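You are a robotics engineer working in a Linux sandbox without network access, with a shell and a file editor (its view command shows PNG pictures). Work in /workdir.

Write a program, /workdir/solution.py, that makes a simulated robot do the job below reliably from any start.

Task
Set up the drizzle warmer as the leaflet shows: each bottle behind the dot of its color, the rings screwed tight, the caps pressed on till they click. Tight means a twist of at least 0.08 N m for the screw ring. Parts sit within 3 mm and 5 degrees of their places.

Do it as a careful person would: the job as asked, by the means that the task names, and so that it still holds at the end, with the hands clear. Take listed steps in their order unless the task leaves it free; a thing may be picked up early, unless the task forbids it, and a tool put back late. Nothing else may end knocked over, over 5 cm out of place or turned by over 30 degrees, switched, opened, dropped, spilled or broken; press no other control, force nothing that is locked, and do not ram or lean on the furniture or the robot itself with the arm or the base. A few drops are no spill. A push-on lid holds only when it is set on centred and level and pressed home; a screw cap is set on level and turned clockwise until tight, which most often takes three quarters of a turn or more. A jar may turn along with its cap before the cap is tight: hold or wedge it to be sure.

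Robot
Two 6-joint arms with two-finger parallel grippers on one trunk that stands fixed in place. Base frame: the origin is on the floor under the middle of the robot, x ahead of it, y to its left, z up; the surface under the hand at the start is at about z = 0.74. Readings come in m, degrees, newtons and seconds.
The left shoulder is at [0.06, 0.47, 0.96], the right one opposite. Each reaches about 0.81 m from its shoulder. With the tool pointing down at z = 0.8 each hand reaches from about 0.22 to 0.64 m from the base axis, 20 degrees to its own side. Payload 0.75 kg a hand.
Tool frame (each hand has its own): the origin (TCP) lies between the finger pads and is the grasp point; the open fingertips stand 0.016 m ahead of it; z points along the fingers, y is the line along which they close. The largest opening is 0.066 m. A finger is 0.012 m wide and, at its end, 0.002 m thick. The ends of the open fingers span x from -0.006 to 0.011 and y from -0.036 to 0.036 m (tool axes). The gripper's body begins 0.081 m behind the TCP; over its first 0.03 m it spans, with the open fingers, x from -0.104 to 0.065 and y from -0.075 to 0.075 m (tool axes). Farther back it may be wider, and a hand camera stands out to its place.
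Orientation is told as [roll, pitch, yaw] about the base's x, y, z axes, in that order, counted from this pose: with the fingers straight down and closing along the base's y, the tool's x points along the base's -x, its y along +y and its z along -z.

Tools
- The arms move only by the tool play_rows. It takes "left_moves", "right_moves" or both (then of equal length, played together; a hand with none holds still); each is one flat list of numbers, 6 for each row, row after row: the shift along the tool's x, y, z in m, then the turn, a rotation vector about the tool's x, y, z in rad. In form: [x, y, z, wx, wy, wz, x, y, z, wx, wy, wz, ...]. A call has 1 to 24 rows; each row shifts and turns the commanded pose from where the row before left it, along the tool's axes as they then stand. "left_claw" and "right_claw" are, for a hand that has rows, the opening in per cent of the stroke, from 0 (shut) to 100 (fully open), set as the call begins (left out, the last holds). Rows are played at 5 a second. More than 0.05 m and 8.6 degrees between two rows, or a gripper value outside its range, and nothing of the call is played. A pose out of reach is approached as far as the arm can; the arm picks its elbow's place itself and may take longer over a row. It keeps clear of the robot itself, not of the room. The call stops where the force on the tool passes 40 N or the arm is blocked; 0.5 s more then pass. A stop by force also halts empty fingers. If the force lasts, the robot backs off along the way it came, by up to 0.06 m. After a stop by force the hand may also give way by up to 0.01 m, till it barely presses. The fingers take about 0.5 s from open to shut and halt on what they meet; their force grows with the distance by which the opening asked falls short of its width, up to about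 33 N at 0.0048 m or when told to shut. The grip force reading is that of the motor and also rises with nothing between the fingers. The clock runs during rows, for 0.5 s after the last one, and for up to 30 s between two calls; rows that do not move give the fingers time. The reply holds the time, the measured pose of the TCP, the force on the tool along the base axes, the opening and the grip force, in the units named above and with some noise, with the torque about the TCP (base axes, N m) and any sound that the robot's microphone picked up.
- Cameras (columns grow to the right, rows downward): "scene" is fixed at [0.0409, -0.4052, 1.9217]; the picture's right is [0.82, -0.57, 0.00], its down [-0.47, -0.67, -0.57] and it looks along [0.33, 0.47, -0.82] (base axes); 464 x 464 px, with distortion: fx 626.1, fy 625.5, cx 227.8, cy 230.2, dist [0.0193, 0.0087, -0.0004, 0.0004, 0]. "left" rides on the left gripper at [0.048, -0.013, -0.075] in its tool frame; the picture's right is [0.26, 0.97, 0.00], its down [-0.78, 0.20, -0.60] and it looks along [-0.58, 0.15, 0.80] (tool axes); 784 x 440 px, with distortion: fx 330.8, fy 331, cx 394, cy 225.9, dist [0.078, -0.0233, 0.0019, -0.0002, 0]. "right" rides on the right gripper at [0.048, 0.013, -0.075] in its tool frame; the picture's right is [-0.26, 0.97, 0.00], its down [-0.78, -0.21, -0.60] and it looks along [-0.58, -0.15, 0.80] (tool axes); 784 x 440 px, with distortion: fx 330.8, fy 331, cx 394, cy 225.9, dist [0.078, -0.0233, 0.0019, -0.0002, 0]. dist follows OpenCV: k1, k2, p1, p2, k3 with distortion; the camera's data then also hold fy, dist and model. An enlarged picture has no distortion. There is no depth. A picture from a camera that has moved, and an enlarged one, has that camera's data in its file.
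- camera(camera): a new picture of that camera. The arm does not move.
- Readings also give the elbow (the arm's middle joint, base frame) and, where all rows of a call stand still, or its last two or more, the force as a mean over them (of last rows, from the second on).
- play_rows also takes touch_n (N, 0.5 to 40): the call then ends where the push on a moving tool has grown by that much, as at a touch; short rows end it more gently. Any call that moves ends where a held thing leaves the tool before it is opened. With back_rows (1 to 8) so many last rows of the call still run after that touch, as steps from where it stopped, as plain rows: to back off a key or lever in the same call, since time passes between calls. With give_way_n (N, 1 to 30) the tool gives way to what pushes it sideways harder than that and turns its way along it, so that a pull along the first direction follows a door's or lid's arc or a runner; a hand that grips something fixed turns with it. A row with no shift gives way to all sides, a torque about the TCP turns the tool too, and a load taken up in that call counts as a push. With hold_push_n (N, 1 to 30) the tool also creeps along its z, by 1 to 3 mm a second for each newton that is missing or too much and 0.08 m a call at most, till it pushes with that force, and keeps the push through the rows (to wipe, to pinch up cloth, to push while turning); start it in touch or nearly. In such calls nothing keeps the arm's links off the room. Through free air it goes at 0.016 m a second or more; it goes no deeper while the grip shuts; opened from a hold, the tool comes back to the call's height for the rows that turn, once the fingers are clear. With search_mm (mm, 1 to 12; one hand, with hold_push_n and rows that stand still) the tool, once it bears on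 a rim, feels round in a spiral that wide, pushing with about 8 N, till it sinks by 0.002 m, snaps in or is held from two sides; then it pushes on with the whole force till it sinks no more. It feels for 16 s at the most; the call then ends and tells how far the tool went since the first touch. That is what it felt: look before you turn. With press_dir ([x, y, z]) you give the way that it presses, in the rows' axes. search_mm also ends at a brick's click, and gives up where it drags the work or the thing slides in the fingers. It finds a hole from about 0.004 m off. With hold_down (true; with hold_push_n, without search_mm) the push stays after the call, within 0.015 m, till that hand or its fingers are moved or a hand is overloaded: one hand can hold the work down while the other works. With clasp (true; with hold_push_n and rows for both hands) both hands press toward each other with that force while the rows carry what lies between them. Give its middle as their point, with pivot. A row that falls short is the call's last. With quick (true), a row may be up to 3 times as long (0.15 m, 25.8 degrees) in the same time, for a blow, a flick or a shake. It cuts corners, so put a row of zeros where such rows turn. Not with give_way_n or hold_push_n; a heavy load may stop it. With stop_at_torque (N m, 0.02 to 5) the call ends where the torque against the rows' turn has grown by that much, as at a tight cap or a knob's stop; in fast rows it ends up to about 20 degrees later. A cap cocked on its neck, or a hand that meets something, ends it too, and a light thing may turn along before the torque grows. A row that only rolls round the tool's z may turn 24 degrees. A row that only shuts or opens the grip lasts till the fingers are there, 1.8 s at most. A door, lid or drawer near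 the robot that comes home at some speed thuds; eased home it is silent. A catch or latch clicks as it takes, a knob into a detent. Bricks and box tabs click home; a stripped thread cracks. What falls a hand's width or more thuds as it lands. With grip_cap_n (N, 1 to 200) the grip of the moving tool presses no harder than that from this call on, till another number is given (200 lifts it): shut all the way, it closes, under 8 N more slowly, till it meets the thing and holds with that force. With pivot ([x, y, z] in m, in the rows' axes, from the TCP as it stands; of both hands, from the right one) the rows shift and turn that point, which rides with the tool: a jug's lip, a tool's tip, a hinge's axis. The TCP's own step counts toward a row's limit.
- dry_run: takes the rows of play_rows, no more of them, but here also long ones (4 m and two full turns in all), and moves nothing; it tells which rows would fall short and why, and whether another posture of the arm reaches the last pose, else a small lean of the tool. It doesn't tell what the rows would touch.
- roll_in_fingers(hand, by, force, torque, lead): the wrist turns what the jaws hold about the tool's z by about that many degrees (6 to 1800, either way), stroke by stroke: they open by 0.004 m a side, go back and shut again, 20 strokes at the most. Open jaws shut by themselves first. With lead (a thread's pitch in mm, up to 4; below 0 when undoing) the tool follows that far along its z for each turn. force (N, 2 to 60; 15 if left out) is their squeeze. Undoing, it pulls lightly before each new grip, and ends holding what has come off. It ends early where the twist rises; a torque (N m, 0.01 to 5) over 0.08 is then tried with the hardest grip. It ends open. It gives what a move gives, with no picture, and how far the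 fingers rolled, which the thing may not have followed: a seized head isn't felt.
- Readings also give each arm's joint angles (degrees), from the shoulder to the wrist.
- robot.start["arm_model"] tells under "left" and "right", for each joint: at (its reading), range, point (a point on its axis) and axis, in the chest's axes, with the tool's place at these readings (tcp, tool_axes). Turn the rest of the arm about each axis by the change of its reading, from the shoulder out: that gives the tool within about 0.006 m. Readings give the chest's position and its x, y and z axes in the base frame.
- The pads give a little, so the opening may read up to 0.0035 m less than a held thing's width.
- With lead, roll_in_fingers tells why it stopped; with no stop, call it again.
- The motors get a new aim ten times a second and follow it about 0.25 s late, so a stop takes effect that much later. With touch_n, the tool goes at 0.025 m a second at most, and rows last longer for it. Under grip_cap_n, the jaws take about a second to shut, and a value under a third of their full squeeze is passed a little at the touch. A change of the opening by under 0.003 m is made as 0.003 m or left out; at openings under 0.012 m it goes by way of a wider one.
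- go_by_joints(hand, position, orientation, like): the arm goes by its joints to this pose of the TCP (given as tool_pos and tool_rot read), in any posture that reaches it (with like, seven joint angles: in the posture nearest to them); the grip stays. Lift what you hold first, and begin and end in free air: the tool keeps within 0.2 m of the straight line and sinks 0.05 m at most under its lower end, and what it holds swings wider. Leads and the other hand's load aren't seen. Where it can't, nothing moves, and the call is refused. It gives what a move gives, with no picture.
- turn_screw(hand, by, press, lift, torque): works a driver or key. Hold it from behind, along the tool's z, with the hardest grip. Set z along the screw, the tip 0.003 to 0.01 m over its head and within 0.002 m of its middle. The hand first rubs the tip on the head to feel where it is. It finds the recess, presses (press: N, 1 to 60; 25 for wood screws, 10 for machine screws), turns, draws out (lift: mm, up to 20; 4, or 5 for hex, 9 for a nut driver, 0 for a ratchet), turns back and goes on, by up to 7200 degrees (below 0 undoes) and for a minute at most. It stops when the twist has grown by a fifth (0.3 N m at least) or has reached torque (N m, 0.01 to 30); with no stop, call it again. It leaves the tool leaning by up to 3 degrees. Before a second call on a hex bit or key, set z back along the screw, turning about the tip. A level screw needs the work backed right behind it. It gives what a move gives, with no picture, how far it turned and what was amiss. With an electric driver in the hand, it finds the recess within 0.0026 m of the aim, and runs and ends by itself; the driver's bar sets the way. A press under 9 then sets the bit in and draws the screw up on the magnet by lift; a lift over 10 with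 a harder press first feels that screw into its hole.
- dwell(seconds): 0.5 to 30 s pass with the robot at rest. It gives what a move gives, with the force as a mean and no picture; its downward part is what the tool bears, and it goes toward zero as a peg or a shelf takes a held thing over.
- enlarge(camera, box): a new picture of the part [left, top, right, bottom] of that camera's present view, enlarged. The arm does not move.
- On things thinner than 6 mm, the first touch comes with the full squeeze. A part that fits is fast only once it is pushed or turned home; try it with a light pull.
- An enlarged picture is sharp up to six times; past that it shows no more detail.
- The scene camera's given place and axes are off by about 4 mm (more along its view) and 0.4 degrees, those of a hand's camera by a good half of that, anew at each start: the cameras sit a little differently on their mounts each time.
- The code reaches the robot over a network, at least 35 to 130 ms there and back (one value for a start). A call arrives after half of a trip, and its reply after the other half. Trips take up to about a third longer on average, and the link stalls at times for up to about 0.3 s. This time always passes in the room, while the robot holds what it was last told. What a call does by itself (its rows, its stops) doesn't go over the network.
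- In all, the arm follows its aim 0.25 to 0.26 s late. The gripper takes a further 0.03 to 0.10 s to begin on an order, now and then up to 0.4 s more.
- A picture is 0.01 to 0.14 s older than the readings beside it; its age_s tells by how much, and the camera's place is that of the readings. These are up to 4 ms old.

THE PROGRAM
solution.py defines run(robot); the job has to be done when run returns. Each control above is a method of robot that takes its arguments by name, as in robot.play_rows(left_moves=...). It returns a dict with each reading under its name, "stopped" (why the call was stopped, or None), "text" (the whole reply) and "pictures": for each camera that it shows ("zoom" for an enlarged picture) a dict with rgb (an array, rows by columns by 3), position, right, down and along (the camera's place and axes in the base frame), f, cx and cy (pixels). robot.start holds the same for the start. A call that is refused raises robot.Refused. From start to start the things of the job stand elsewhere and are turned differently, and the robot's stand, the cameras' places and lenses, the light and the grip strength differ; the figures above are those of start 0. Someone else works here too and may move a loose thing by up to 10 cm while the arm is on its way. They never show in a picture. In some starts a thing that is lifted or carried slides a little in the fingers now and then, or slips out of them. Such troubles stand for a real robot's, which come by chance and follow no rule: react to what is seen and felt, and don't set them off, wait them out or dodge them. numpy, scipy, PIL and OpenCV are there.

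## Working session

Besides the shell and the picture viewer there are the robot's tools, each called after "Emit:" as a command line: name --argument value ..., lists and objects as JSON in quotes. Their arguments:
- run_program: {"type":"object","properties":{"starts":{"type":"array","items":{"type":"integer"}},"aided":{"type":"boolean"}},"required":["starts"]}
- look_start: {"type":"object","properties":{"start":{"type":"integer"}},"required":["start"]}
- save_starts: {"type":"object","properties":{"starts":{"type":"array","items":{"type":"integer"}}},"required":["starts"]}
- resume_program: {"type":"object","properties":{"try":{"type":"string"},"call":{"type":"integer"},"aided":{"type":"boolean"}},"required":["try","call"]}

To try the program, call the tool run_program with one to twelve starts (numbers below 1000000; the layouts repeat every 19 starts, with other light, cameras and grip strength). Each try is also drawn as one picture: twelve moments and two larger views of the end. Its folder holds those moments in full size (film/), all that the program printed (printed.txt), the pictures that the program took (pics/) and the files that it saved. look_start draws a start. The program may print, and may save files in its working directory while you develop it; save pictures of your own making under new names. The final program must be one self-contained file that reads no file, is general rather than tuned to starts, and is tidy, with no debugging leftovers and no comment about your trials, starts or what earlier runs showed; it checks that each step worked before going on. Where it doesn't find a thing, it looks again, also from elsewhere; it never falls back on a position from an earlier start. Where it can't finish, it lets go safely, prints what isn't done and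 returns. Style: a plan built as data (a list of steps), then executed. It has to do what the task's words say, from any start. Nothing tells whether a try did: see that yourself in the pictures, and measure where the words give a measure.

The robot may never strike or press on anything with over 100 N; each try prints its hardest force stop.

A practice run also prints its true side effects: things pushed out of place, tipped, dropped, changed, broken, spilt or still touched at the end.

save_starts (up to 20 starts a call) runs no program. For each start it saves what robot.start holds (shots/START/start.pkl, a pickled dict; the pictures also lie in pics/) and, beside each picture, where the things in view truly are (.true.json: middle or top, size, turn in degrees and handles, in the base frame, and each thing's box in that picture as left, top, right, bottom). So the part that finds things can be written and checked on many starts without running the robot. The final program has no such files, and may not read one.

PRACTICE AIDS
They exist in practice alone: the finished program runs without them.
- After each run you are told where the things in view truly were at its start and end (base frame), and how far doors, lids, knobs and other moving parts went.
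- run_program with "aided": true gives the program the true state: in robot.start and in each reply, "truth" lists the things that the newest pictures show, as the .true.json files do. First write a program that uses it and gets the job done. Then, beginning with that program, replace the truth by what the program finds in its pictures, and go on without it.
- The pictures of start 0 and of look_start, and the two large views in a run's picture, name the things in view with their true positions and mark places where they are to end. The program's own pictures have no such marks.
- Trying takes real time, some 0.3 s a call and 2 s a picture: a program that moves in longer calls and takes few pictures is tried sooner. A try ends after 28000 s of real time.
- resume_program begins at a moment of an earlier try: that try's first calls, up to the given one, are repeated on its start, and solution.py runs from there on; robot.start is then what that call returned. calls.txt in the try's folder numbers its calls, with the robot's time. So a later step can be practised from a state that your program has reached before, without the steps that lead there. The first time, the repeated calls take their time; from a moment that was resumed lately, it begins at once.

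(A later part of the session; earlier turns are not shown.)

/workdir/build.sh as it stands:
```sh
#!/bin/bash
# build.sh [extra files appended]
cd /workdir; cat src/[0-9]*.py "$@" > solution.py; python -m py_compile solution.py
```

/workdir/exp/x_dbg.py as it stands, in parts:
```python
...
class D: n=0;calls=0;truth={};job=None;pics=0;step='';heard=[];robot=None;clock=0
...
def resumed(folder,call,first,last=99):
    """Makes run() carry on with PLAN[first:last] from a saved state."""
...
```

```bash
cd /workdir && cat src/30_arm.py
```

```text
# ---------------------------------------------------------------------------------------------
# One arm: calibrated pose, motion with friction compensation, gripper and camera
# ---------------------------------------------------------------------------------------------

ROW_SHIFT, ROW_TURN, ROW_SPIN, MAX_ROWS = 0.048, 8.3 * DEG, 23 * DEG, 24
CAMERA_PLACE = np.array([0.048, -0.013, -0.075])
# Six joint offsets, four sags per unit of torque, then shift and turn of the camera and of the arm's foot.
ERROR_SPREAD = np.r_[[3 * DEG] * 6, np.array([0.02, 0.05, 0.1, 0.1]) * DEG,
                     [3 * MM] * 3, [0.3 * DEG] * 3, [2 * MM] * 3, [0.2 * DEG] * 3]
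# A joint rests short of its aim by: a bias, a share of its load, and friction without and with load.
LAG_GUESS = np.array([[0, 0, 0.17, 0], [0, -0.11, 0.1, 0.08], [0, -0.09, 0.15, 0.06],
                      [0, 0, 0.1, 0], [0, 0, 0.15, 0], [0, 0, 0.15, 0]]) * DEG
LAG_SPREAD = np.array([0.1, 0.04, 0.1, 0.03]) * DEG
LAG_NOISE = 0.12 * DEG
DROP_BIAS = np.array([0, -0.15, -0.15, 0, 0, 0]) * DEG
BLOCKED, ASTRAY = 4 * MM, 20 * MM
RUN_UP = np.array([0, 1.6, 2.2, 0, 1.2, 0]) * DEG
RUN_UP_HEIGHT, SHOULDER_SHARE = 10 * MM, 0.75


class Lag:
    """How far each joint rests short of its aim; learnt from the arm's own moves."""

    def __init__(self, linkage, bias=np.zeros(6)):
        self.linkage, self.fit = linkage, LAG_GUESS + np.outer(bias, [1, 0, 0, 0])
        self.normal, self.moment = np.tile(np.diag(LAG_SPREAD ** -2.0), (6, 1, 1)), self.fit * LAG_SPREAD ** -2.0

    def terms(self, q, ways):
        load = self.linkage.gravity(q)
        return np.c_[np.ones(6), load, ways, ways * abs(load)]

    def __call__(self, q, ways):
        return (self.terms(q, ways) * self.fit).sum(1)

    def learn(self, q, ways, lag):
        terms = self.terms(q, ways)
        for j in np.nonzero((ways != 0) & (abs(lag - self(q, ways)) < DEG))[0]:
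            self.normal[j] += np.outer(terms[j], terms[j]) / LAG_NOISE ** 2
            self.moment[j] += terms[j] * lag[j] / LAG_NOISE ** 2
            self.fit[j] = np.linalg.solve(self.normal[j], self.moment[j])


class Arm(Linkage):
    def __init__(self, robot, side):
        start, model = robot.start, robot.start["arm_model"][side]
        super().__init__(np.array(start["chest position"]).round(3) + model["point"][1])
        self.robot, self.side = robot, side
        self.mirror = mirror = 1 if side == "left" else -1
        self.signs = np.array([-mirror, 1, 1, -mirror, 1, -mirror])
        self.errors, self.finger_sights, self.table_tint = np.zeros(len(ERROR_SPREAD)), [], None
        self.load, self.parked, self.shunned = None, False, []
        self.read(start)
        self.aim = self.pose(self.q)
        picture = start["pictures"][side]
        axes = np.array([picture[k] for k in ("right", "down", "along")]).T
        self.mount = frame(CAMERA_PLACE * [1, mirror, 1], turn(rotvec(self.aim[:3, :3].T @ axes)))
        self.picture_size = np.array(picture["rgb"].shape[1::-1])
        self.lens = View(picture, self)
        self.lag, self.drop_lag, self.trim = Lag(self), Lag(self, DROP_BIAS), np.zeros(6)

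    # -- state

    def read(self, reply):
        """Takes in a reply; the rounded joint and tool readings are merged into one posture."""
        self.reply = reply
        q = np.delete(reply[f"{self.side}_joint angles"], 2) * self.signs * DEG
        axes = Rotation.from_euler("xyz", reply[f"{self.side}_tool_rot"], degrees=True).as_matrix()
        miss = difference(frame(reply[f"{self.side}_tool_pos"], axes @ DOWN), self.pose(q))
        weights = np.array([1 / (0.1 * MM)] * 3 + [1 / (0.1 * DEG)] * 3)
        slope = self.jacobian(q) * weights[:, None]
        self.q = q + np.linalg.solve(slope.T @ slope + np.eye(6) / (0.1 * DEG) ** 2, slope.T @ (miss * weights))
        self.opening = reply[f"{self.side}_width"]

    def joint_errors(self, q, errors):
        return errors[:6] + np.r_[0, errors[6:10], 0] * self.gravity(q)

    def stand(self, errors):
        return shifted(swung(np.eye(4), self.shoulder, errors[19:]), errors[16:19])

    def tool_pose(self, q, errors):
        return self.stand(errors) @ self.pose(q + self.joint_errors(q, errors))

    def camera_pose(self, q, errors):
        return self.tool_pose(q, errors) @ nudged(self.mount, errors[10:16])

    def sight_fingers(self, views):
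        """Notes where the edges of the open fingers show; this pins the camera to the tool."""
        fits = [Fit(FINGERTIPS, v.tool, [v], freedoms((3, 3, 3), (0.2, 0.2, 0.2), v.tool[:3, :3])) for v in views]
        places = np.array([apply(inverse(fit.pose), view.eye) for fit, view in zip(fits, views)])
        for fit, place in zip(fits, places):
            if fit.support > 0.6 and norm(place - np.median(places, axis=0)) < 0.6 * MM:
                outline = fit.outlines[0]
                gaps, clear = outline.nearest_edges(2)
                weights = (clear > 0.7) * (abs(gaps) < 0.8) / (0.2 * np.sqrt(len(gaps)))
                self.finger_sights.append((apply(inverse(fit.pose), outline.points),
                                           outline.normals * weights[:, None],
                                           outline.spots + gaps[:, None] * outline.normals))

    def fingertip_misses(self, errors):
        into_camera = inverse(nudged(self.mount, errors[10:16]))
        return np.concatenate([[0]] + [((self.lens.pixels(apply(into_camera, points)) - spots) * normals).sum(1)
                                       for points, normals, spots in self.finger_sights])

    @property
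    def here(self):
        """The tool's true pose."""
        return self.tool_pose(self.q, self.errors)

    @property
    def twist(self):
        """The torque about the tool's z axis."""
        return abs(np.array(self.reply[f"{self.side}_wrist_torque"]) @ self.here[:3, 2])

    def readings_for(self, pose):
        q = self.joints(inverse(self.stand(self.errors)) @ pose)
        return q - self.joint_errors(q, self.errors)

    # -- motion

    def take_reply(self, reply):
        """Takes in the reply to a move; returns False if the move was cut short."""
        self.read(reply)
        if reply["stopped"]:
            self.aim = self.pose(self.q)
        if self.load:
            self.load.follow(self)
        return not reply["stopped"]

    def play(self, aims, **options):
        """Sends the motors through these aims, one row each; returns False if the call was cut short."""
        rows, last = [], self.aim
        for pose in aims:
            twist = difference(pose, last)
            parts = int(max(norm(twist[:3]) / ROW_SHIFT, norm(twist[3:]) / ROW_TURN)) + 1
            for _ in range(parts):
                rows.append(np.r_[twist[:3] @ last[:3, :3], twist[3:] @ last[:3, :3]] / parts)
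                last = nudged(last, twist / parts)
        self.aim = last
        for part in np.array_split(np.array(rows).round(7), -(-len(rows) // MAX_ROWS)):
            if not self.take_reply(self.robot.play_rows(**{f"{self.side}_moves": part.ravel().tolist()}, **options)):
                return False
        return True

    def spin(self, angle, step=ROW_SPIN, **options):
        """Turns the tool about its own z axis; returns False if the call was cut short."""
        rows = min(int(abs(angle) / step) + 1, MAX_ROWS)
        self.aim = self.aim @ flat(0, 0, 0, angle)
        moves = [0, 0, 0, 0, 0, float(angle) / rows] * rows
        return self.take_reply(self.robot.play_rows(**{f"{self.side}_moves": moves}, **options))

    def jump(self, q):
        """Goes to a posture by the joints; afterwards the motors' aim is known exactly."""
        aim = self.pose(q)
        angles = Rotation.from_matrix(aim[:3, :3] @ DOWN).as_euler("xyz", degrees=True)
        try:
            reply = self.robot.go_by_joints(hand=self.side, position=aim[:3, 3].tolist(), orientation=angles.tolist(),
                                            like=np.insert(q * self.signs / DEG, 2, 0).tolist())
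        except self.robot.Refused:
            start = self.joints(self.aim)
            return self.play([self.pose(between) for between in
                              np.linspace(start, q, int(abs(q - start).max() / (5 * DEG)) + 2)[1:]])
        self.aim = aim
        return self.take_reply(reply)

    def go(self, q):
        """Goes to a posture by the joints, leading each by what its friction holds back."""
        return self.jump(q + self.lag(q, np.sign(q - self.q) * (RUN_UP > 0)))

    def rest(self):
        """Aims the motors at where the arm is, so that it presses on nothing."""
        self.jump(self.q + self.lag(self.q, np.zeros(6)))

    def follow(self, path, **options):
        """Follows a list of joint readings, each joint led by what its friction holds back."""
        aims, ways, anchor = [], np.zeros(6), self.q.copy()
        travel = np.ptp(np.vstack([self.q, path]), axis=0)
        for q in path:
            moved = (abs(q - anchor) > 0.03 * DEG) & (travel > 0.1 * DEG)
            ways = np.where(moved, np.sign(q - anchor), ways)
            anchor = np.where(moved, q, anchor)
            aims.append(self.pose(q + self.lag(q, ways)))
        self.play(aims, **options)
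        return ways

    def line(self, start, end, pace):
        """Joint readings along a straight move that starts and ends gently."""
        twist = difference(end, start)
        rows = int(max(norm(twist[:3]) / pace, norm(twist[3:]) / (5.5 * DEG)) * 1.3) + 3
        return [self.readings_for(nudged(start, twist * s)) for s in eased(rows)]

    def through(self, poses, pace=6 * MM, **options):
        """Goes through some poses at an even, slow pace."""
        path = []
        for last, pose in zip([self.here, *poses], poses):
            twist = difference(pose, last)
            rows = int(max(norm(twist[:3]) / pace, norm(twist[3:]) / (2.5 * DEG))) + 1
            path += [self.readings_for(nudged(last, twist * (k + 1) / rows)) for k in range(rows)]
        self.follow(path, **options)

    def lift(self, height):
        self.move(self.within_reach(shifted(self.here, Z * height)))

    def move(self, pose, pace=0.03):
        before = self.q
        ways = self.follow(self.line(self.here, pose, pace))
        self.lag.learn(self.q, np.where(abs(self.q - before) > 2.5 * DEG, ways, 0), self.joints(self.aim) - self.q)

    def slide(self, step, shares=(0.6, 0.9, 1.0), **options):
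        """Shifts the motors' aim without turning it."""
        return self.play([shifted(self.aim, step * share) for share in shares], **options)

    def miss(self, pose, point):
        """From where a point of the tool is to where `pose` puts it."""
        return apply(pose, point) - apply(self.here, point)

    def drop(self, pose, top):
        """Comes down from `top` in one brisk move, after a run-up that takes the slack out of the joints.

        The tool nods a little about what it holds, so that the shoulder, which sticks most, keeps moving.
        """
        goal, start = self.readings_for(pose), self.readings_for(top)
        slope = self.jacobian(start)
        lever = top[:3, :3] @ (self.load.hold[:3, 3] if self.load else FINGERTIP)
        sink, nod = np.linalg.solve(slope, np.c_[np.r_[-Z, 0, 0, 0], np.r_[np.cross(lever, slope[3:, 1]), slope[3:, 1]]]).T
        nod *= max(-SHOULDER_SHARE / slope[2, 1] - sink[1], 0) / max(nod[1], 0.5)
        start -= nod * min(top[2, 3] - pose[2, 3], 25 * MM)
        ways = np.where(sink + nod < 0, -1, 1) * (RUN_UP > 0)
        back = -ways * RUN_UP
        back[1] += min((RUN_UP_HEIGHT - slope[2] @ back) / slope[2, 1], 0)
        lead = self.drop_lag(goal, ways) + self.trim
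        if not (self.jump(start + back + lead) and self.jump(start + lead)):
            raise Setback(f"the {self.side} arm has met something: {self.reply['stopped']}")
        self.jump(goal + lead)
        return ways

    def settle(self, pose, top, point=np.zeros(3), tolerance=0.6 * MM, afresh=True):
        """Drops onto a pose in free air, trimming the joints until a point of the tool lands right."""
        if afresh:
            self.trim = np.zeros(6)
        for gain in (0.9, 0.7, 0.5, 0.0):
            ways = self.drop(pose, top)
            miss = self.miss(pose, point)
            if not afresh and miss[2] < -BLOCKED:
                break
            if norm(miss) > ASTRAY or self.reply["stopped"]:
                raise Setback(f"the {self.side} arm does not get where it should")
            self.trim += gain * (self.readings_for(pose) - self.q) * (0.5 if norm(miss) < tolerance else 1)
            if miss[2] > -BLOCKED:
                self.trim += self.drop_lag(self.q, ways)
                self.drop_lag.learn(self.q, ways, self.joints(self.aim) - self.q)
                self.trim -= self.drop_lag(self.q, ways)
            if norm(miss) < tolerance:
                break

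    def lower(self, pose, point=np.zeros(3), press=4 * MM, stride=4 * MM):
        """Goes down to a pose, or until the aim is `press` farther than the tool; returns the height left."""
        owed = 0.0
        while True:
            miss = self.miss(pose, point)
            if miss[2] > -0.4 * MM or owed > press:
                return -miss[2]
            step = min(stride, max(-miss[2], 1 * MM))
            if not self.slide(np.r_[np.clip(miss[:2], -MM, MM) * (owed < press / 2), -step], (0.5, 1.0)):
                return -self.miss(pose, point)[2]
            owed = max(owed + step - (self.miss(pose, point)[2] - miss[2]), 0)

    def grip(self, opening, force=200, rows=1):
        self.play([self.aim] * rows, grip_cap_n=force,
                  **{f"{self.side}_claw": float(np.clip(100 * opening / STROKE, 0, 100))})

    # -- camera

    def view_from(self, tool):
        """The view that the camera would have with the tool at a pose, less its picture."""
        view = copy.copy(self.lens)
        view.tool, view.pose, view.opening = tool, tool @ nudged(self.mount, self.errors[10:16]), self.opening
        return view

    def look(self, points=None, margin=0.0):
        """A picture, enlarged as far as it still shows these points with a margin round them."""
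        if points is not None:
            local = apply(inverse(self.camera_pose(self.q, self.errors)), np.reshape(points, (-1, 3)))
            spots, border = self.lens.pixels(local), margin * self.lens.focal[0] / np.maximum(local[:, 2:], 0.05)
            low, high = (spots - border).min(0), (spots + border).max(0)
            half = self.picture_size / 2 * max(((high - low) / self.picture_size).max(), 1 / 5)
            if half[0] < 0.4 * self.picture_size[0]:
                middle = np.clip((low + high) / 2, half, self.picture_size - half)
                box = np.r_[middle - half, middle + half].round().astype(int).tolist()
                return View(self.robot.enlarge(camera=self.side, box=box)["pictures"]["zoom"], self)
        return View(self.robot.camera(camera=self.side)["pictures"][self.side], self)


def eased(rows):
    """Shares of the way at the end of each row, slow over the first two and the last three rows."""
    index = np.arange(rows)
    speed = np.minimum(np.minimum((index + 1) / 2, ((rows - index) / 3) ** 1.5), 1)
    return np.cumsum(speed) / speed.sum()
```

```bash
cd /workdir && cat src/46_find.py; ls runs/048_start2/*.pkl runs/048_start17/state*.pkl runs/048_start15/state*.pkl runs/040_start12/state*.pkl | tr '\n' ' '
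```

```text
# ---------------------------------------------------------------------------------------------
# Finding things
# ---------------------------------------------------------------------------------------------

SEEN = 0.62


class Thing:
    """A part of the kit.

    `support` tells how well its outline was seen, `slot` which dot it belongs to, `seat` where it is being put.
    """

    def __init__(self, kind, pose, support=1.0):
        self.kind, self.pose, self.support = kind, pose, support
        self.slot, self.seat, self.placed, self.lost = None, None, False, False

    @property
    def points(self):
        return apply(self.pose, self.kind.shape.surface)

    @property
    def middle(self):
        return apply(self.pose, Z * self.kind.shape.height / 2)

    @property
    def solid(self):
        return self.kind.shape, self.pose

    @property
    def at_rest(self):
        """Whether it lies flat on the table."""
        return any(abs(self.pose[2, 2] - rest[2, 2]) < 0.03 and abs(self.pose[2, 3] - TABLE - rest[2, 3]) < 3 * MM
                   for rest in self.kind.rests)

    def shown_by(self, fit):
        """Whether a fit shows the thing; a weak one counts only right where the thing is expected."""
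        return fit.support > self.kind.sure * (SEEN if norm((fit.pose - self.pose)[:3, 3]) < 3.5 * MM else 0.85)

    def covers(self, points, margin=0.0):
        """Whether points lie over the thing's bounding box, grown by a margin."""
        shape, offset = self.kind.shape, (np.asarray(points) - self.middle) * [1, 1, 0]
        if lean_of(self.pose) % np.pi < 20 * DEG and not self.kind.period:
            return np.linalg.norm(offset, axis=-1) < shape.radius + margin
        return np.all(abs(offset @ self.pose[:3, :3]) < np.r_[shape.half, shape.height / 2] + margin, axis=-1)


def best_views(views, point, count, steep=0.0):
    """The views that show a point largest and most steeply."""
    def worth(view):
        shown = view.shows(point, 10) and not view.behind_fingers(point[None])[0]
        rise = unit(view.eye - point)[2]
        return shown * (rise > steep) * min(view.scale(point), 3000) * rise ** 2
    return [view for view in sorted(views, key=worth, reverse=True)[:count] if worth(view) > 0]


def on_table(thing, shift):
    """Freedoms of a thing that rests on the table, `shift` mm from where it is thought to be."""
    shape, standing = thing.kind.shape, abs(thing.pose[2, 2]) > 0.9
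    spin = 0 if standing and not thing.kind.period else 0.08 * shift / max(shape.radius, shape.height / 2)
    return freedoms((shift, shift, 0.3), (0, 0, spin), lever=-thing.pose[:3, 2] * shape.height / 2)


def anyhow(thing, shift):
    """Freedoms of a thing that may lie in any way, `shift` mm from where it is thought to be."""
    shape, axes = thing.kind.shape, thing.pose[:3, :3]
    levers = np.hypot([shape.half[1], shape.half[0], shape.half[0]], shape.height / 4)
    spins = shift * MM / DEG / levers * [1, 1, bool(thing.kind.period)]
    return freedoms([shift] * 3, spins, axes, -axes[:, 2] * shape.height * (1 if shape.long else 0.5))


def righted(thing, views):
    """A thing's pose; for a cap whose dark mouth shows at the wrong end, that pose turned end for end."""
    if thing.kind.name != "cap":
        return thing.pose
    votes, circle = 0.0, np.c_[np.cos(AROUND), np.sin(AROUND), np.zeros(len(AROUND))][::6]
    for view, (level, way) in itertools.product(views, ((0, -1), (CAP.height, 1))):
        end = apply(thing.pose, Z * level)
        facing = way * unit(view.eye - end) @ thing.pose[:3, 2]
        if facing > 0.35 and view.shows(end, 10) and not view.behind_fingers(end[None])[0]:
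            inner, outer = (np.median(view.colours_at(apply(thing.pose, Z * level + circle * radius)).mean(1))
                            for radius in (2 * MM, 5.4 * MM))
            votes += way * facing * min(view.scale(end) / 2000, 1) * (np.clip(outer - inner, 0, 0.6) - 0.3)
    return thing.pose @ frame(Z * CAP.height, turn(Y * np.pi)) if votes > 0.04 else thing.pose


def solids_round(thing, things):
    """The other things that may hide some of this one."""
    return [other.solid for other in things
            if other is not thing and other.covers(thing.middle, thing.kind.shape.radius + 0.04)]


class Search:
    """Looks for things on a patch of the table by matching their outlines as seen from above."""

    def __init__(self, views, grid):
        self.views, self.grid, self.fields = views, grid, {}
        self.close = grid.cell < MM
        self.bare, self.seen = bare_map(views, grid)
        self.open = grid.grown((self.bare < 0.9) & (self.seen > 0.2), 8 * MM)
        self.ruled_out = np.zeros(grid.shape, bool)

    def rule_out(self, cells):
        self.ruled_out |= cells
        self.open &= ~cells

    def field(self, level, blur):
        if level not in self.fields:
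            self.fields[level] = edge_field(self.views, self.grid, TABLE + level * 3 * MM)
        field = self.fields[level] * ~self.ruled_out
        return blur * (cv2.GaussianBlur(field.real, (0, 0), 0.7 * blur) + 1j * cv2.GaussianBlur(field.imag, (0, 0), 0.7 * blur))

    def guesses(self, kind, rest, count):
        """The poses at which the outline of a kind, resting this way, matches best."""
        shape, grid = kind.shape, self.grid
        eye = apply(inverse(rest), [1e-4, 1e-4, 5])
        edges = shape.edges(eye, 1.5 * MM)
        points, tangents = (np.vstack([edge[k] for edge in edges]) for k in (0, 1))
        shown = np.nonzero(~shape.hides(points, eye) & (abs(tangents @ rest[2, :3]) < 0.8))[0]
        shown = shown[np.linspace(0, len(shown) - 1, min(len(shown), 70)).astype(int)]
        points, angles = apply(rest, points[shown]), heading((tangents[shown] @ rest[:3, :3].T).T)
        levels, level = np.unique(np.rint(points[:, 2] / (3 * MM)).astype(int), return_inverse=True)
        stride = 3 if shape.long else 2 if shape.height > 0.05 else 1
        period = kind.period if abs(rest[2, 2]) > 0.9 else 2 * np.pi
        reach = np.linalg.norm(points[:, :2], axis=1).max()
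        pad = int(reach / grid.cell) + 2
        fields = np.array([np.pad(self.field(k, stride), pad) for k in levels], np.complex64)
        rows, columns = np.nonzero(self.open[::stride, ::stride])
        centres = (rows * stride + pad) * fields.shape[2] + columns * stride + pad
        yaws = np.linspace(0, period, int(period * reach / (1.5 * (stride + 0.5) * grid.cell)) + 1, endpoint=False)
        scores = np.zeros((len(yaws), len(centres)), np.float32)
        for score, yaw in zip(scores, yaws):
            steps = np.rint(points @ turn(Z * yaw).T / grid.cell).astype(int)
            for k, (dx, dy, _), angle in zip(level, steps, angles + yaw):
                score -= (fields[k].take(centres + dy * fields.shape[2] + dx) * np.complex64(np.exp(-2j * angle))).real
        best, found = scores.max(0, initial=0) / len(points), []
        while len(found) < count and best.max(initial=0) > 0.02:
            k = best.argmax()
            place = grid.floor[rows[k] * stride, columns[k] * stride]
            found.append(flat(*place, yaws[scores[:, k].argmax()]) @ rest)
            best[np.hypot(rows - rows[k], columns - columns[k]) * stride * grid.cell < 0.7 * shape.half.min()] = 0
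        return found

    def tint_share(self, kind, pose):
        """How much of a thing's surface has the colour of its kind."""
        if kind.tint is None:
            return 1.0
        points = apply(pose, kind.shape.surface)
        points = points[points[:, 2] > points[:, 2].max() - 3 * MM]
        shares = []
        for view in best_views(self.views, points.mean(0), 4):
            tint = view.colours_at(points) - view.arm.table_tint
            tint -= tint.mean(1, keepdims=True)
            shares.append(np.mean((unit(tint) @ kind.tint > 0.93) & (np.linalg.norm(tint, axis=1) > 0.18)))
        return np.median(shares) if shares else 0.0

    def find(self, kind, known, count, rests=None):
        """Up to `count` things of a kind that are not among the known ones, the likeliest first."""
        for thing in known:
            self.rule_out(self.grid.under(thing, 4 * MM))
        fits, large = [], kind.shape.long
        for rest in rests or kind.rests:
            for pose in self.guesses(kind, rest, count + (3 if kind.tint is not None or large else 8)):
                thing = Thing(kind, pose)
                if self.tint_share(kind, pose) > 0.25:
                    views = best_views(self.views, thing.middle, 5)
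                    fit = Fit(kind.shape, pose, views, on_table(thing, 1.5), solids_round(thing, known), large or self.close)
                    fits.append(Thing(kind, righted(Thing(kind, fit.pose), views), fit.support))
        found = []
        for thing in sorted(fits, key=lambda thing: -thing.support):
            if not any(other.covers(thing.middle, 3 * MM) for other in found):
                found.append(thing)
        return found[:count]


def straight_edges(view):
    """The rays to both ends of every long straight edge in a picture."""
    grey = cv2.cvtColor(view.rgb, cv2.COLOR_RGB2GRAY)
    ends = cv2.createLineSegmentDetector().detect(grey)[0].reshape(-1, 2, 2)
    u, v = np.clip(ends.mean(1), 0, view.size - 1).astype(int).T
    lengths = np.linalg.norm(ends[:, 0] - ends[:, 1], axis=1) * ~view.fingers[v, u]
    return view.rays(ends[np.argsort(-lengths)[:40]]).reshape(-1, 2, 3)


def poses_on_lines(views, near):
    """Poses with their x axis along an edge that two views may share, low over the table and near a point."""
    lines = []
    for (view, rays), (other, others) in itertools.combinations(zip(views, map(straight_edges, views)), 2):
        planes = np.cross(others[:, 0], others[:, 1])
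        spans = (planes @ (other.eye - view.eye))[:, None, None] / np.einsum("pk,nek->pne", planes, rays)
        lines.extend((view.eye + spans[..., None] * rays).reshape(-1, 2, 3))
    middles, runs = np.mean(lines, axis=1), np.diff(lines, axis=1)[:, 0]
    along = unit(runs)
    across = unit(np.cross(Z, along))
    poses = np.tile(np.eye(4), (len(lines), 1, 1))
    poses[:, :3] = np.stack([along, across, np.cross(along, across), middles], axis=2)
    return poses[(abs(middles[:, 2] - TABLE - 0.065) < 0.065) & (abs(along[:, 2]) < 0.45)
                 & (np.linalg.norm(middles - near, axis=1) < 0.2) & (np.linalg.norm(runs, axis=1) < 0.25)]


def best_matching(poses, samples, views, count):
    """The poses that lay most edge samples (as Shape.edges gives them) on edges; no two are alike."""
    points, tangents, outward, cue = samples
    scores = []
    for some in np.array_split(poses, len(poses) // 2000 + 1):
        at, ahead, out = (np.einsum("pij,nj->pni", some[:, :3, :3], points + 1e-4 * step) + some[:, None, :3, 3]
                          for step in (0, tangents, outward))
        total, seen = 0, len(points) / 2
        for view in views:
            spots = view.project(at)
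            normals = (view.project(ahead) - spots)[..., ::-1] * [-1, 1]
            normals *= np.sign(((view.project(out) - spots) * normals).sum(-1, keepdims=True))
            bins = np.rint(heading(np.moveaxis(normals, -1, 0)) * BINS / (2 * np.pi)).astype(int) % BINS
            u, v = np.moveaxis(np.clip(np.rint(spots), 0, view.size - 1).astype(int), -1, 0)
            shown = view.shows(at, 3) & ~view.fingers[v, u] & (((view.eye - at) * some[:, None, :3, 2]).sum(-1) > 0)
            total, seen = total + (edge_maps(view, cue, 1, 1)[bins, v, u] * shown).sum(1), seen + shown.sum(1)
        scores.extend(total / seen)
    places = np.sort(np.einsum("pij,nj->pni", poses[:, :3], np.c_[points, np.ones(len(points))]), axis=1)
    left, best = np.argsort(scores)[::-1], []
    while len(left) and len(best) < count:
        best.append(poses[left[0]])
        left = left[abs(places[left] - places[left[0]]).max((1, 2)) > 3 * MM]
    return np.array(best).reshape(-1, 4, 4)


def slanted_poses(shape, views, near):
    """Where a long part may lie at any slant: first one side of its rim is matched, then the other, then its ends."""
    rim = shape.edges(Z, 10 * MM)[0]
    x, y = rim[0][:, :2].T
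    side, middle = frame(-rim[0][y.argmax()] * [0, 1, 1]), (abs(x) < 0.06)
    poses = poses_on_lines(views, near) @ side
    poses = np.vstack([poses, poses @ inverse(side) @ flat(0, 0, 0, np.pi) @ side])
    rolls = [inverse(side) @ frame(axes=turn(X * roll * DEG)) @ side for roll in range(-100, 101, 4)]
    slides = [frame(X * step * MM) for step in range(-110, 111, 2)]
    for changes, wanted, count in (([np.eye(4)], middle & (y > 0), 40), (rolls, middle, 12), (slides, abs(y) < 1, 8)):
        poses = (poses[:, None] @ np.array(changes)).reshape(-1, 4, 4)
        poses = best_matching(poses, (*(part[wanted] for part in rim[:3]), rim[3]), views, count)
    return list(poses)
runs/040_start12/state_0.pkl runs/040_start12/state_153.pkl runs/040_start12/state_223.pkl runs/040_start12/state_302.pkl runs/040_start12/state_372.pkl runs/040_start12/state_52.pkl runs/040_start12/state_82.pkl runs/048_start15/state_0.pkl runs/048_start15/state_138.pkl runs/048_start15/state_198.pkl runs/048_start15/state_226.pkl runs/048_start15/state_255.pkl runs/048_start15/state_291.pkl runs/048_start15/state_332.pkl runs/048_start15/state_375.pkl runs/048_start15/state_407.pkl runs/048_start15/state_446.pkl runs/048_start15/state_485.pkl runs/048_start15/state_524.pkl runs/048_start15/state_563.pkl runs/048_start17/state_0.pkl runs/048_start17/state_120.pkl runs/048_start17/state_154.pkl runs/048_start17/state_183.pkl runs/048_start17/state_229.pkl runs/048_start17/state_269.pkl runs/048_start17/state_307.pkl runs/048_start17/state_336.pkl runs/048_start17/state_377.pkl runs/048_start17/state_418.pkl runs/048_start17/state_462.pkl runs/048_start17/state_79.pkl runs/048_start2/inspect_117.pkl runs/048_start2/inspect_193.pkl runs/048_start2/inspect_268.pkl runs/048_start2/inspect_343.pkl runs/048_start2/inspect_419.pkl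 runs/048_start2/state_0.pkl runs/048_start2/state_105.pkl runs/048_start2/state_184.pkl runs/048_start2/state_259.pkl runs/048_start2/state_334.pkl runs/048_start2/state_410.pkl runs/048_start2/state_72.pkl 
```

```bash
cd /workdir && cat > exp/x_r.py <<'EOF'
D.more=900
resumed('048_start2',105,2,10)
EOF
./build.sh exp/x_dbg.py exp/x_r.py && sed -n '/== 2/,/call 184/p' runs/048_start2/log.txt | cut -c1-170 | head -50
```

```text
== 2 liner into the well call 72 t 104 cpu 43 mem 259
  take liner left [ 468.4  208.9  762.5] lean 0 pitch 7 * cost 8.3 -> seat call 72
    f1 take liner sup 0.89 sh 0.66 d [ 0.1  0.7  0.1] [ 0.0  0.0  0.1]
    took 51.8 off [-0.3  0.0 -0.5]
    f2 check_hold liner sup 0.97 sh 0.69 d [-0.3 -0.3 -0.1] [ 0.3 -0.0  0.2]
    f3 sight_warmer warmer sup 0.81 sh 0.24 d [-0.6  0.6 -0.0] [ 0.0  0.0  0.2]
    drop miss [ 1.0 -2.5  4.1]
    ! 102 left stopped in row 5 (left hand): the held thing left the tool; the commanded pose is now the 
liner into the well: the liner slipped out of the fingers
== 2 liner into the well call 105 t 146 cpu 44 mem 246
    find liner [(0.28, 0)]
  inspect liner [ 605.6  174.2  802.1] False [ 605.6  174.2  802.1] lean 7
    find liner [(0.22, 0)]
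liner into the well: a liner is nowhere to be seen
== 2 liner into the well call 184 t 229 cpu 50 mem 489
== 2 liner into the well call 259 t 308 cpu 55 mem 505
    find liner [(0.25, 0)]
  inspect liner [ 605.6  174.2  802.1] False [ 605.6  174.2  802.1] lean 7
    find liner [(0.21, 0)]
liner into the well: a liner is nowhere to be seen
== 2 liner into the well call 334 t 388 cpu 61 mem 507
    find liner [(0.24, 0)]
  inspect liner [ 605.6  174.2  802.1] False [ 605.6  174.2  802.1] lean 7
    find liner [(0.21, 0)]
liner into the well: a liner is nowhere to be seen
== 2 liner into the well call 410 t 469 cpu 67 mem 508
    find liner [(0.26, 0)]
  inspect liner [ 605.6  174.2  802.1] False [ 605.6  174.2  802.1] lean 7
    find liner [(0.23, 0)]
liner into the well: a liner is nowhere to be seen
Not done: liner into the well; warmer within reach; cover onto the liner; parts behind the bottles to the front; bottle behind dot 1; bottle behind dot 2; bottle behind d
calls 485 clock 549.3 real 898
```

Emit:
resume_program --try "048_start2" --call 105 --aided true

```text
start 2: the program ran to its end; ended at 244 s after 75 calls; force stops 0; side effects: none; picture: runs/051_start2/film.png
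truly, at the start (base frame, m): drizzle warmer middle [0.611, 0.173, 0.765], turned -103.0 degrees; warmer liner middle [0.474, 0.207, 0.763], turned -93.0 degrees; warmer cover middle [0.361, 0.216, 0.746], turned -84.0 degrees; pink candy bottle middle [0.512, 0.404, 0.795], turned -82.0 degrees; piping nozzle middle [0.544, -0.175, 0.756], turned 97.0 degrees; white candy bottle middle [0.416, 0.409, 0.795], turned -77.0 degrees; piping nozzle middle [0.329, -0.038, 0.756], turned 142.0 degrees; chocolate bottle middle [0.457, 0.471, 0.795], turned -85.0 degrees; piping nozzle middle [0.443, 0.052, 0.756], turned -176.0 degrees; blue candy bottle middle [0.338, 0.392, 0.795], turned -88.0 degrees; piping nozzle middle [0.652, -0.077, 0.756], turned -81.0 degrees; candy thermometer middle [0.43, 0.535, 0.749], turned -72.0 degrees; screw ring middle [0.357, 0.022, 0.747], turned -79.0 degrees; tip cap middle [0.486, -0.209, 0.749], turned -74.0 degrees; screw ring middle [0.414, -0.035, 0.747], turned -79.0 degrees; tip cap middle [0.448, -0.17, 0.749], turned -90.0 degrees
truly, at the end (base frame, m): drizzle warmer middle [0.618, 0.171, 0.765], turned -103.0 degrees; warmer liner middle [0.632, 0.166, 0.796], turned -103.0 degrees; warmer cover middle [0.361, 0.216, 0.746], turned -84.0 degrees; pink candy bottle middle [0.512, 0.404, 0.795], turned -82.0 degrees; piping nozzle middle [0.544, -0.175, 0.756], turned 97.0 degrees; white candy bottle middle [0.416, 0.409, 0.795], turned -77.0 degrees; piping nozzle middle [0.329, -0.038, 0.756], turned 142.0 degrees; chocolate bottle middle [0.457, 0.471, 0.795], turned -85.0 degrees; piping nozzle middle [0.443, 0.052, 0.756], turned -176.0 degrees; blue candy bottle middle [0.338, 0.392, 0.795], turned -88.0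 degrees; piping nozzle middle [0.652, -0.077, 0.756], turned -81.0 degrees; candy thermometer middle [0.43, 0.535, 0.749], turned -72.0 degrees; screw ring middle [0.357, 0.022, 0.747], turned -79.0 degrees; tip cap middle [0.486, -0.209, 0.749], turned -74.0 degrees; screw ring middle [0.414, -0.035, 0.747], turned -79.0 degrees; tip cap middle [0.448, -0.17, 0.749], turned -90.0 degrees
```

```bash
cd /workdir && cut -c1-170 runs/051_start2/log.txt | head -120
```

```text
== 2 liner into the well call 105 t 0 cpu 1 mem 105
    find liner [(0.31, 0)]
    f4 sightings liner sup 0.78 sh 0.95 d [ 0.2 -0.5 -0.5] [-0.0  0.4 -0.4]
    f5 sightings liner sup 0.62 sh 0.99 d [ 0.1  0.4 -0.2] [ 0.0  0.1  0.0]
    f6 sightings liner sup 0.00 sh 0.00 d [ 0.0  0.0  0.0] [ 0.0  0.0  0.0]
    f7 sightings liner sup 0.00 sh 0.00 d [ 0.0  0.0  0.0] [ 0.0  0.0  0.0]
    f8 sightings liner sup 0.50 sh 0.98 d [ 0.6 -0.1  0.0] [-0.1 -0.6  0.1]
    f9 sightings liner sup 0.60 sh 0.99 d [-0.7 -0.6  1.2] [ 0.2 -0.1  0.2]
    f10 sightings liner sup 0.00 sh 0.00 d [ 0.0  0.0  0.0] [ 0.0  0.0  0.0]
    f11 sightings liner sup 0.00 sh 0.00 d [ 0.0  0.0  0.0] [ 0.0  0.0  0.0]
  inspect liner [ 605.6  174.2  802.1] True [ 626.0  168.7  795.5] lean 9
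liner into the well: no way is open to bring a liner to its place
== 2 liner into the well call 120 t 166 cpu 3 mem 212
    find liner [(0.25, 0)]
    f12 sightings liner sup 0.72 sh 1.00 d [-0.4  0.9 -0.3] [ 0.2  0.7 -0.1]
    f13 sightings liner sup 0.72 sh 1.00 d [-1.1  0.2  1.1] [-0.8  1.0 -0.5]
    f14 sightings liner sup 0.69 sh 1.00 d [-0.9 -1.8  0.2] [ 0.0  0.5 -0.3]
    f15 sightings liner sup 0.49 sh 1.00 d [ 0.1  0.4 -0.7] [ 0.6  0.5  0.6]
    f16 sightings liner sup 0.72 sh 1.00 d [ 0.2  0.0 -0.6] [ 0.6  0.3  0.6]
    f17 sightings liner sup 0.65 sh 1.00 d [-0.6  0.0 -0.1] [ 0.1  0.6 -0.2]
    f18 sightings liner sup 0.39 sh 1.00 d [-1.3 -0.4  1.1] [-0.8  1.0 -0.5]
    f19 sightings liner sup 0.63 sh 1.00 d [ 0.5 -0.1  0.2] [-0.2 -0.6  0.0]
  inspect liner [ 626.0  168.7  795.5] True [ 625.4  169.5  796.1] lean 8
liner into the well: no way is open to bring a liner to its place
== 2 liner into the well call 132 t 182 cpu 6 mem 270
    find liner [(0.25, 0)]
    f20 sightings liner sup 0.62 sh 1.00 d [-0.7  1.1 -0.5] [ 0.3  1.0 -0.1]
    f21 sightings liner sup 0.61 sh 1.00 d [-1.7 -2.3  0.3] [ 0.1  0.8 -0.4]
    f22 sightings liner sup 0.55 sh 1.00 d [-0.8  0.7 -0.4] [ 0.2  1.1 -0.2]
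    f23 sightings liner sup 0.56 sh 1.00 d [ 0.7  0.1  0.2] [-0.3 -0.8  0.1]
    f24 sightings liner sup 0.55 sh 1.00 d [-1.3 -1.5 -0.1] [ 0.2  1.0 -0.2]
    f25 sightings liner sup 0.48 sh 1.00 d [ 0.5  0.7 -0.0] [-0.1 -0.3  0.1]
    f26 sightings liner sup 0.37 sh 1.00 d [ 0.0 -0.6  0.1] [-0.1 -0.2  0.0]
    f27 sightings liner sup 0.62 sh 1.00 d [ 0.3  1.8 -1.2] [ 1.0  0.2  0.3]
  inspect liner [ 625.4  169.5  796.1] True [ 625.4  168.7  795.6] lean 9
liner into the well: no way is open to bring a liner to its place
== 2 liner into the well call 144 t 197 cpu 9 mem 316
    find liner [(0.26, 0)]
    f28 sightings liner sup 0.81 sh 1.00 d [ 0.1 -0.5 -0.5] [ 0.2  0.2  0.1]
    f29 sightings liner sup 0.80 sh 1.00 d [-1.0 -0.5  1.0] [-0.2  0.6 -0.3]
    f30 sightings liner sup 0.67 sh 1.00 d [ 0.3  0.3 -0.5] [ 0.2  0.1  0.1]
    f31 sightings liner sup 0.40 sh 1.00 d [ 0.4  0.5 -0.6] [ 0.1  0.1  0.1]
    f32 sightings liner sup 0.77 sh 1.00 d [-0.3  2.4  0.7] [-0.1  0.6 -0.2]
    f33 sightings liner sup 0.32 sh 1.00 d [-0.9 -0.0  0.9] [-0.2  0.7 -0.4]
    f34 sightings liner sup 0.81 sh 1.00 d [ 0.8  2.7 -1.0] [ 0.2  0.3  0.1]
    f35 sightings liner sup 0.77 sh 1.00 d [-0.2 -1.0  0.7] [ 0.3 -0.5  1.0]
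  inspect liner [ 625.4  168.7  795.6] True [ 625.7  169.5  796.0] lean 8
liner into the well: no way is open to bring a liner to its place
== 2 liner into the well call 156 t 213 cpu 13 mem 331
    find liner [(0.26, 0)]
    f36 sightings liner sup 0.76 sh 1.00 d [-0.5  1.0 -0.2] [ 0.3  0.7 -0.1]
    f37 sightings liner sup 0.44 sh 1.00 d [-0.2 -0.2  0.1] [-0.1  0.1 -0.2]
    f38 sightings liner sup 0.69 sh 1.00 d [-0.4  1.4 -0.4] [ 0.2  0.8 -0.2]
    f39 sightings liner sup 0.64 sh 1.00 d [ 0.8  0.1  0.4] [-0.2 -0.9  0.1]
    f40 sightings liner sup 0.71 sh 1.00 d [-0.8  1.1 -0.1] [-0.2  1.0 -0.3]
    f41 sightings liner sup 0.68 sh 1.00 d [ 0.9 -0.4 -0.7] [ 0.7 -0.7  0.6]
    f42 sightings liner sup 0.68 sh 1.00 d [-1.3 -2.1  0.1] [ 0.2  0.9 -0.2]
    f43 sightings liner sup 0.66 sh 1.00 d [-0.1 -0.8  1.1] [-0.7 -0.3 -0.2]
  inspect liner [ 625.7  169.5  796.0] True [ 625.0  169.2  796.1] lean 9
liner into the well: no way is open to bring a liner to its place
== 2 liner into the well call 168 t 228 cpu 16 mem 342
    find liner [(0.26, 0)]
    f44 sightings liner sup 0.76 sh 1.00 d [ 0.1  0.2 -0.2] [ 0.4  0.4  0.4]
    f45 sightings liner sup 0.58 sh 1.00 d [ 0.1  0.0 -0.3] [ 0.2  0.5  0.2]
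    f46 sightings liner sup 0.75 sh 1.00 d [ 0.2  1.6 -0.7] [-0.1  0.6 -0.3]
    f47 sightings liner sup 0.64 sh 1.00 d [ 0.1  0.2 -0.2] [ 0.3  0.4  0.3]
    f48 sightings liner sup 0.77 sh 1.00 d [ 3.4  1.8  1.0] [-0.6 -3.2  0.4]
    f49 sightings liner sup 0.62 sh 1.00 d [ 0.7 -0.3  0.5] [-0.2 -0.7 -0.0]
    f50 sightings liner sup 0.44 sh 1.00 d [-0.5  0.4 -0.2] [ 0.0  0.8 -0.2]
    f51 sightings liner sup 0.59 sh 1.00 d [ 0.5 -0.4  0.3] [-0.2 -0.4 -0.1]
  inspect liner [ 625.0  169.2  796.1] True [ 625.2  169.3  796.2] lean 8
liner into the well: no way is open to bring a liner to its place
calls 180 clock 243.7 real 95
```

```bash
cd /workdir && python exp/sh.py 051_start2 4 28 34 && cat src/50_terrain.py src/55_route.py
```

```text
# ---------------------------------------------------------------------------------------------
# Keeping clear of things
# ---------------------------------------------------------------------------------------------

AREA = Grid((0.16, -0.36), (0.8, 0.8), 1.25 * MM)
REACHES = np.array([0, 1, 2, 3, 5, 8, 12, 18, 26])
FAR = REACHES[-1] * AREA.cell


def lattice(*axes):
    return np.array(list(itertools.product(*axes))) * MM


FINGER_POINTS = np.vstack([
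    lattice(np.linspace(np.interp(z, (-71, -48, 16.4), (-31, -24, -0.9)), np.interp(z, (-50, -37, 16.4), (28, 20, 9.4)), 4),
            (np.interp(z, (-48, 16.4), (6, 0)), np.interp(z, (-48, 16.4), (29, 2))), [z])
    for z in (16.4, 13, 9, 4, -2, -9, -17, -26, -36, -47, -58, -70)])
PALM_POINTS = np.vstack([
    lattice((-31, -11, 9, 28), np.linspace(-80, 80, 9), (-72, -100)),
    *[lattice([x], (-24, -14, -4), [z]) for x, z in ((40, -80), (56, -70), (65, -83), (53, -93))],
    lattice(np.linspace(-120, -45, 5), (-35, -12, 12, 35), (-95, -145)),
    lattice((-35, 0, 35), (-35, 35), np.linspace(-120, -225, 5)),
    lattice((-40, 40), [0], np.linspace(-120, -225, 5))])
PALM_PAD, FOREARM_PAD, SWEEP_GAP = 1 * MM, 40 * MM, 16 * MM
STRAY = 0.11
TRUNK_FRONT, TRUNK_HEIGHT = 0.186, 98


def arm_points(arm, poses, opening, load=np.zeros((0, 3))):
    """Points on load, fingers, palm and forearm for every tool pose, and how thickly each is padded."""
    finger = FINGER_POINTS + Y * opening / 2
    hand = np.vstack([load, finger, finger * [1, -1, 1], PALM_POINTS * [1, arm.mirror, 1]])
    wrists, shares = arm.wrist(poses)[:, None], np.linspace(0, 1, 12)[:, None]
    forearm = wrists + shares * (arm.elbow(arm.joints(poses))[:, None] - wrists)
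    pads = np.repeat([0, PALM_PAD, FOREARM_PAD], [len(load) + 2 * len(finger), len(PALM_POINTS), len(shares)])
    return np.hstack([hand @ poses[:, :3, :3].transpose(0, 2, 1) + poses[:, None, :3, 3], forearm]), pads


class Terrain:
    """A map of how high things stand (in mm), from the robot's trunk to the wall on its left.

    A lost thing may lie anywhere near where it was last, and on top of anything there.
    """

    def __init__(self, clutter, things, wall):
        heights, self.wall = clutter.copy(), wall
        heights[AREA.floor[..., 0] < TRUNK_FRONT] = TRUNK_HEIGHT
        for thing in (thing for thing in things if not thing.lost):
            points = thing.points
            tops = np.ceil((points[:, 2] - TABLE) / MM)
            corners = np.rint((points[:, :2] - AREA.low) / AREA.cell * 8).astype(np.int32)
            own = np.zeros_like(heights)
            for top in np.arange(tops.max(), 0, -3)[::-1]:
                cv2.fillConvexPoly(own, cv2.convexHull(corners[tops > top - 3]), int(top), shift=3)
            heights = np.maximum(heights, own)
        for thing in (thing for thing in things if thing.lost):
            shape = thing.kind.shape
            heights[thing.covers(AREA.floor, STRAY)] += int(max(shape.height, min(2 * shape.radius, 0.07)) / MM)
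        layers = []
        for step in range(1, REACHES[-1] + 1):
            heights = cv2.dilate(heights, cv2.getStructuringElement(cv2.MORPH_CROSS if step % 3 else cv2.MORPH_RECT, (3, 3)))
            if step in REACHES:
                layers.append(heights)
        self.layers = np.stack(layers, -1)

    def gaps(self, points, wall_slack=0.0):
        """Distance from points to the nearest thing; beyond FAR only the height above things counts."""
        rows, columns = AREA.cells(points)
        gaps, tallest = self.wall + wall_slack - points[..., 1], self.layers[rows, columns, -1]
        near = (tallest > 0) & (points[..., 2] < TABLE + tallest * MM + 2 * FAR)
        tops = self.layers[rows[near], columns[near]]
        above = np.maximum(points[near][:, 2:] - TABLE - tops * MM, 0)
        gaps[near] = np.minimum(gaps[near], np.where(tops > 0, np.hypot(REACHES[:-1] * AREA.cell, above), 1).min(1))
        return gaps

    def room(self, arm, poses, opening):
        """For every tool pose, the arm's least clearance; that of the palm counts only half."""
        points, pads = arm_points(arm, poses, opening)
        points[..., 2] -= np.maximum(pads - PALM_PAD, 0)
        floor = points[..., 2] - TABLE
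        floor = np.where(pads > 0, floor, np.where(floor > 0.8 * MM, 1, 0))
        return ((np.minimum(self.gaps(points), floor) - np.minimum(pads, PALM_PAD)) * np.where(pads > 0, 0.55, 1)).min(1)

    def passable(self, arm, poses):
        """Whether the arm, as it is loaded, can sweep through these poses."""
        points, pads = arm_points(arm, poses, arm.opening, *([arm.load.points] if arm.load else []))
        points[..., 2] -= np.maximum(pads - PALM_PAD, 0)
        gaps = np.minimum(self.gaps(points, SWEEP_GAP), points[..., 2] - TABLE)
        return (gaps - np.minimum(pads, PALM_PAD)).min() > SWEEP_GAP


# ---------------------------------------------------------------------------------------------
# Choosing grasps, and where to set a part down in between when no single grasp will do
# ---------------------------------------------------------------------------------------------

STEEPEST = 53 * DEG
HOP_COST = 4.0


def way_out(kind, pose):
    """The direction in which the open fingers slide off a part."""
    return pose[:3, 2] if kind.shape.long else Z


def strain(arm, poses):
    """How awkward every tool pose is for the arm; infinite if it is out of reach."""
    q = arm.joints(poses) - arm.errors[:6]
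    margins = np.minimum(q - JOINT_LOW, JOINT_HIGH - q)
    cost = (np.maximum(1 - margins / (25 * DEG), 0) ** 2).sum(1) * 2 + 0.15 * (q[:, [3, 5]] ** 2).sum(1)
    return np.where(margins.min(1) > 0, cost, np.inf)


def pose_costs(arm, poses, opening, terrain, rise):
    """What it costs to come from the offset `rise` onto every tool pose; near a failed one, more."""
    tilt = np.arccos(np.clip(-poses[:, 2, 2], -1, 1))
    before = poses + frame(rise) - np.eye(4)
    cost = np.maximum(strain(arm, poses), strain(arm, before)) + (tilt / (35 * DEG)) ** 2
    for failed in arm.shunned:
        cost += 8 * np.exp(-((poses - failed) ** 2 * [3, 3, 3, 1000]).sum((1, 2)))
    fine = np.isfinite(cost)
    if fine.any():
        room = np.min([terrain.room(arm, some[fine], opening) for some in [poses] + [before] * (norm(rise[:2]) > 5 * MM)], 0)
        cost[fine] += np.where(room > 0, (np.maximum(9 * MM - room, 0) / (3.5 * MM)) ** 2, np.inf)
    return cost


class Choices:
    """For a part at one pose: the best hold of every family for every arm, and what it costs."""

    def __init__(self, arms, kind, pose, terrain, rise):
        self.pose = pose
        tools = pose @ kind.tools
        level = (-tools[:, 2, 2] > np.cos(STEEPEST)) & (kind.shape.long | (abs(tools[:, 2, 1]) < np.sin(5 * DEG)))
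        costs = np.full((len(arms), len(tools)), np.inf)
        for cost, arm in zip(costs, arms):
            for opening in set(kind.openings[level]):
                some = level & (kind.openings == opening)
                cost[some] = pose_costs(arm, tools[some], opening, terrain, way_out(kind, pose) * rise)
        by_family = costs[:, kind.families]
        self.cost = by_family.min(2)
        self.hold = kind.families[np.arange(len(kind.families)), by_family.argmin(2)]


class Move:
    """One pick and put: `hold` takes the part; held as `final` is, it is to come to `target`.

    `station` is the pose in which it then comes to rest, or None if the target is its seat.
    """

    def __init__(self, thing, arm, hold, final, target, cost, station=None):
        self.thing, self.arm, self.hold, self.final = thing, arm, hold, final
        self.target, self.cost, self.station = target, cost, station


def route(arms, thing, start, finish, stations=(), may_arrive=True):
    """The first move on the cheapest way from `start` to `finish` (Choices), by way of any stations.

    At a station a part may be let go leaning by one pitch step; it then rocks onto its foot.
    A part that does not lie flat on the table is always set down there first.
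    """
    kind = thing.kind
    holding, makeshift, pitch = np.array([(hold.cost, hold.grip.makeshift, hold.pitch - kind.pitch)
                                          for hold in (kind.holds[k] for k in kind.families[:, 0])]).T
    arrive = finish.cost + np.where(makeshift, np.inf, (pitch / (22 * DEG)) ** 2 + (np.minimum(abs(pitch), 53 * DEG) / (38 * DEG)) ** 6)
    ways = np.full((*arrive.shape, 1), np.inf)
    if stations:
        picks = np.array([station.cost for station in stations])
        puts = picks[..., kind.neighbours[kind.shut]] + [0, 1.5, 1.5]
        for _ in range(3):
            ahead = (picks + holding + np.minimum(arrive, ways.min(2))).min((1, 2))
            ways = (puts + ahead[:, None, None, None] + HOP_COST).transpose(1, 2, 0, 3).reshape(*arrive.shape, -1)
    totals = start.cost + holding + np.array([arrive + (0 if may_arrive and thing.at_rest else np.inf), ways.min(2)])
    stops, a, family = np.unravel_index(totals.argmin(), totals.shape)
    hold = kind.holds[start.hold[a, family]]
    if not stops:
        return Move(thing, arms[a], hold, kind.holds[finish.hold[a, family]], finish.pose, totals.min())
    index, step = divmod(ways[a, family].argmin(), 3)
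    station, family = stations[index], kind.shut[family]
    put = kind.holds[station.hold[a, kind.neighbours[family, step]]]
    final = next(h for h in (kind.holds[k] for k in kind.families[family]) if h.facing == put.facing)
    return Move(thing, arms[a], hold, final, station.pose @ put.tool @ inverse(final.tool), totals.min(), station.pose)
```

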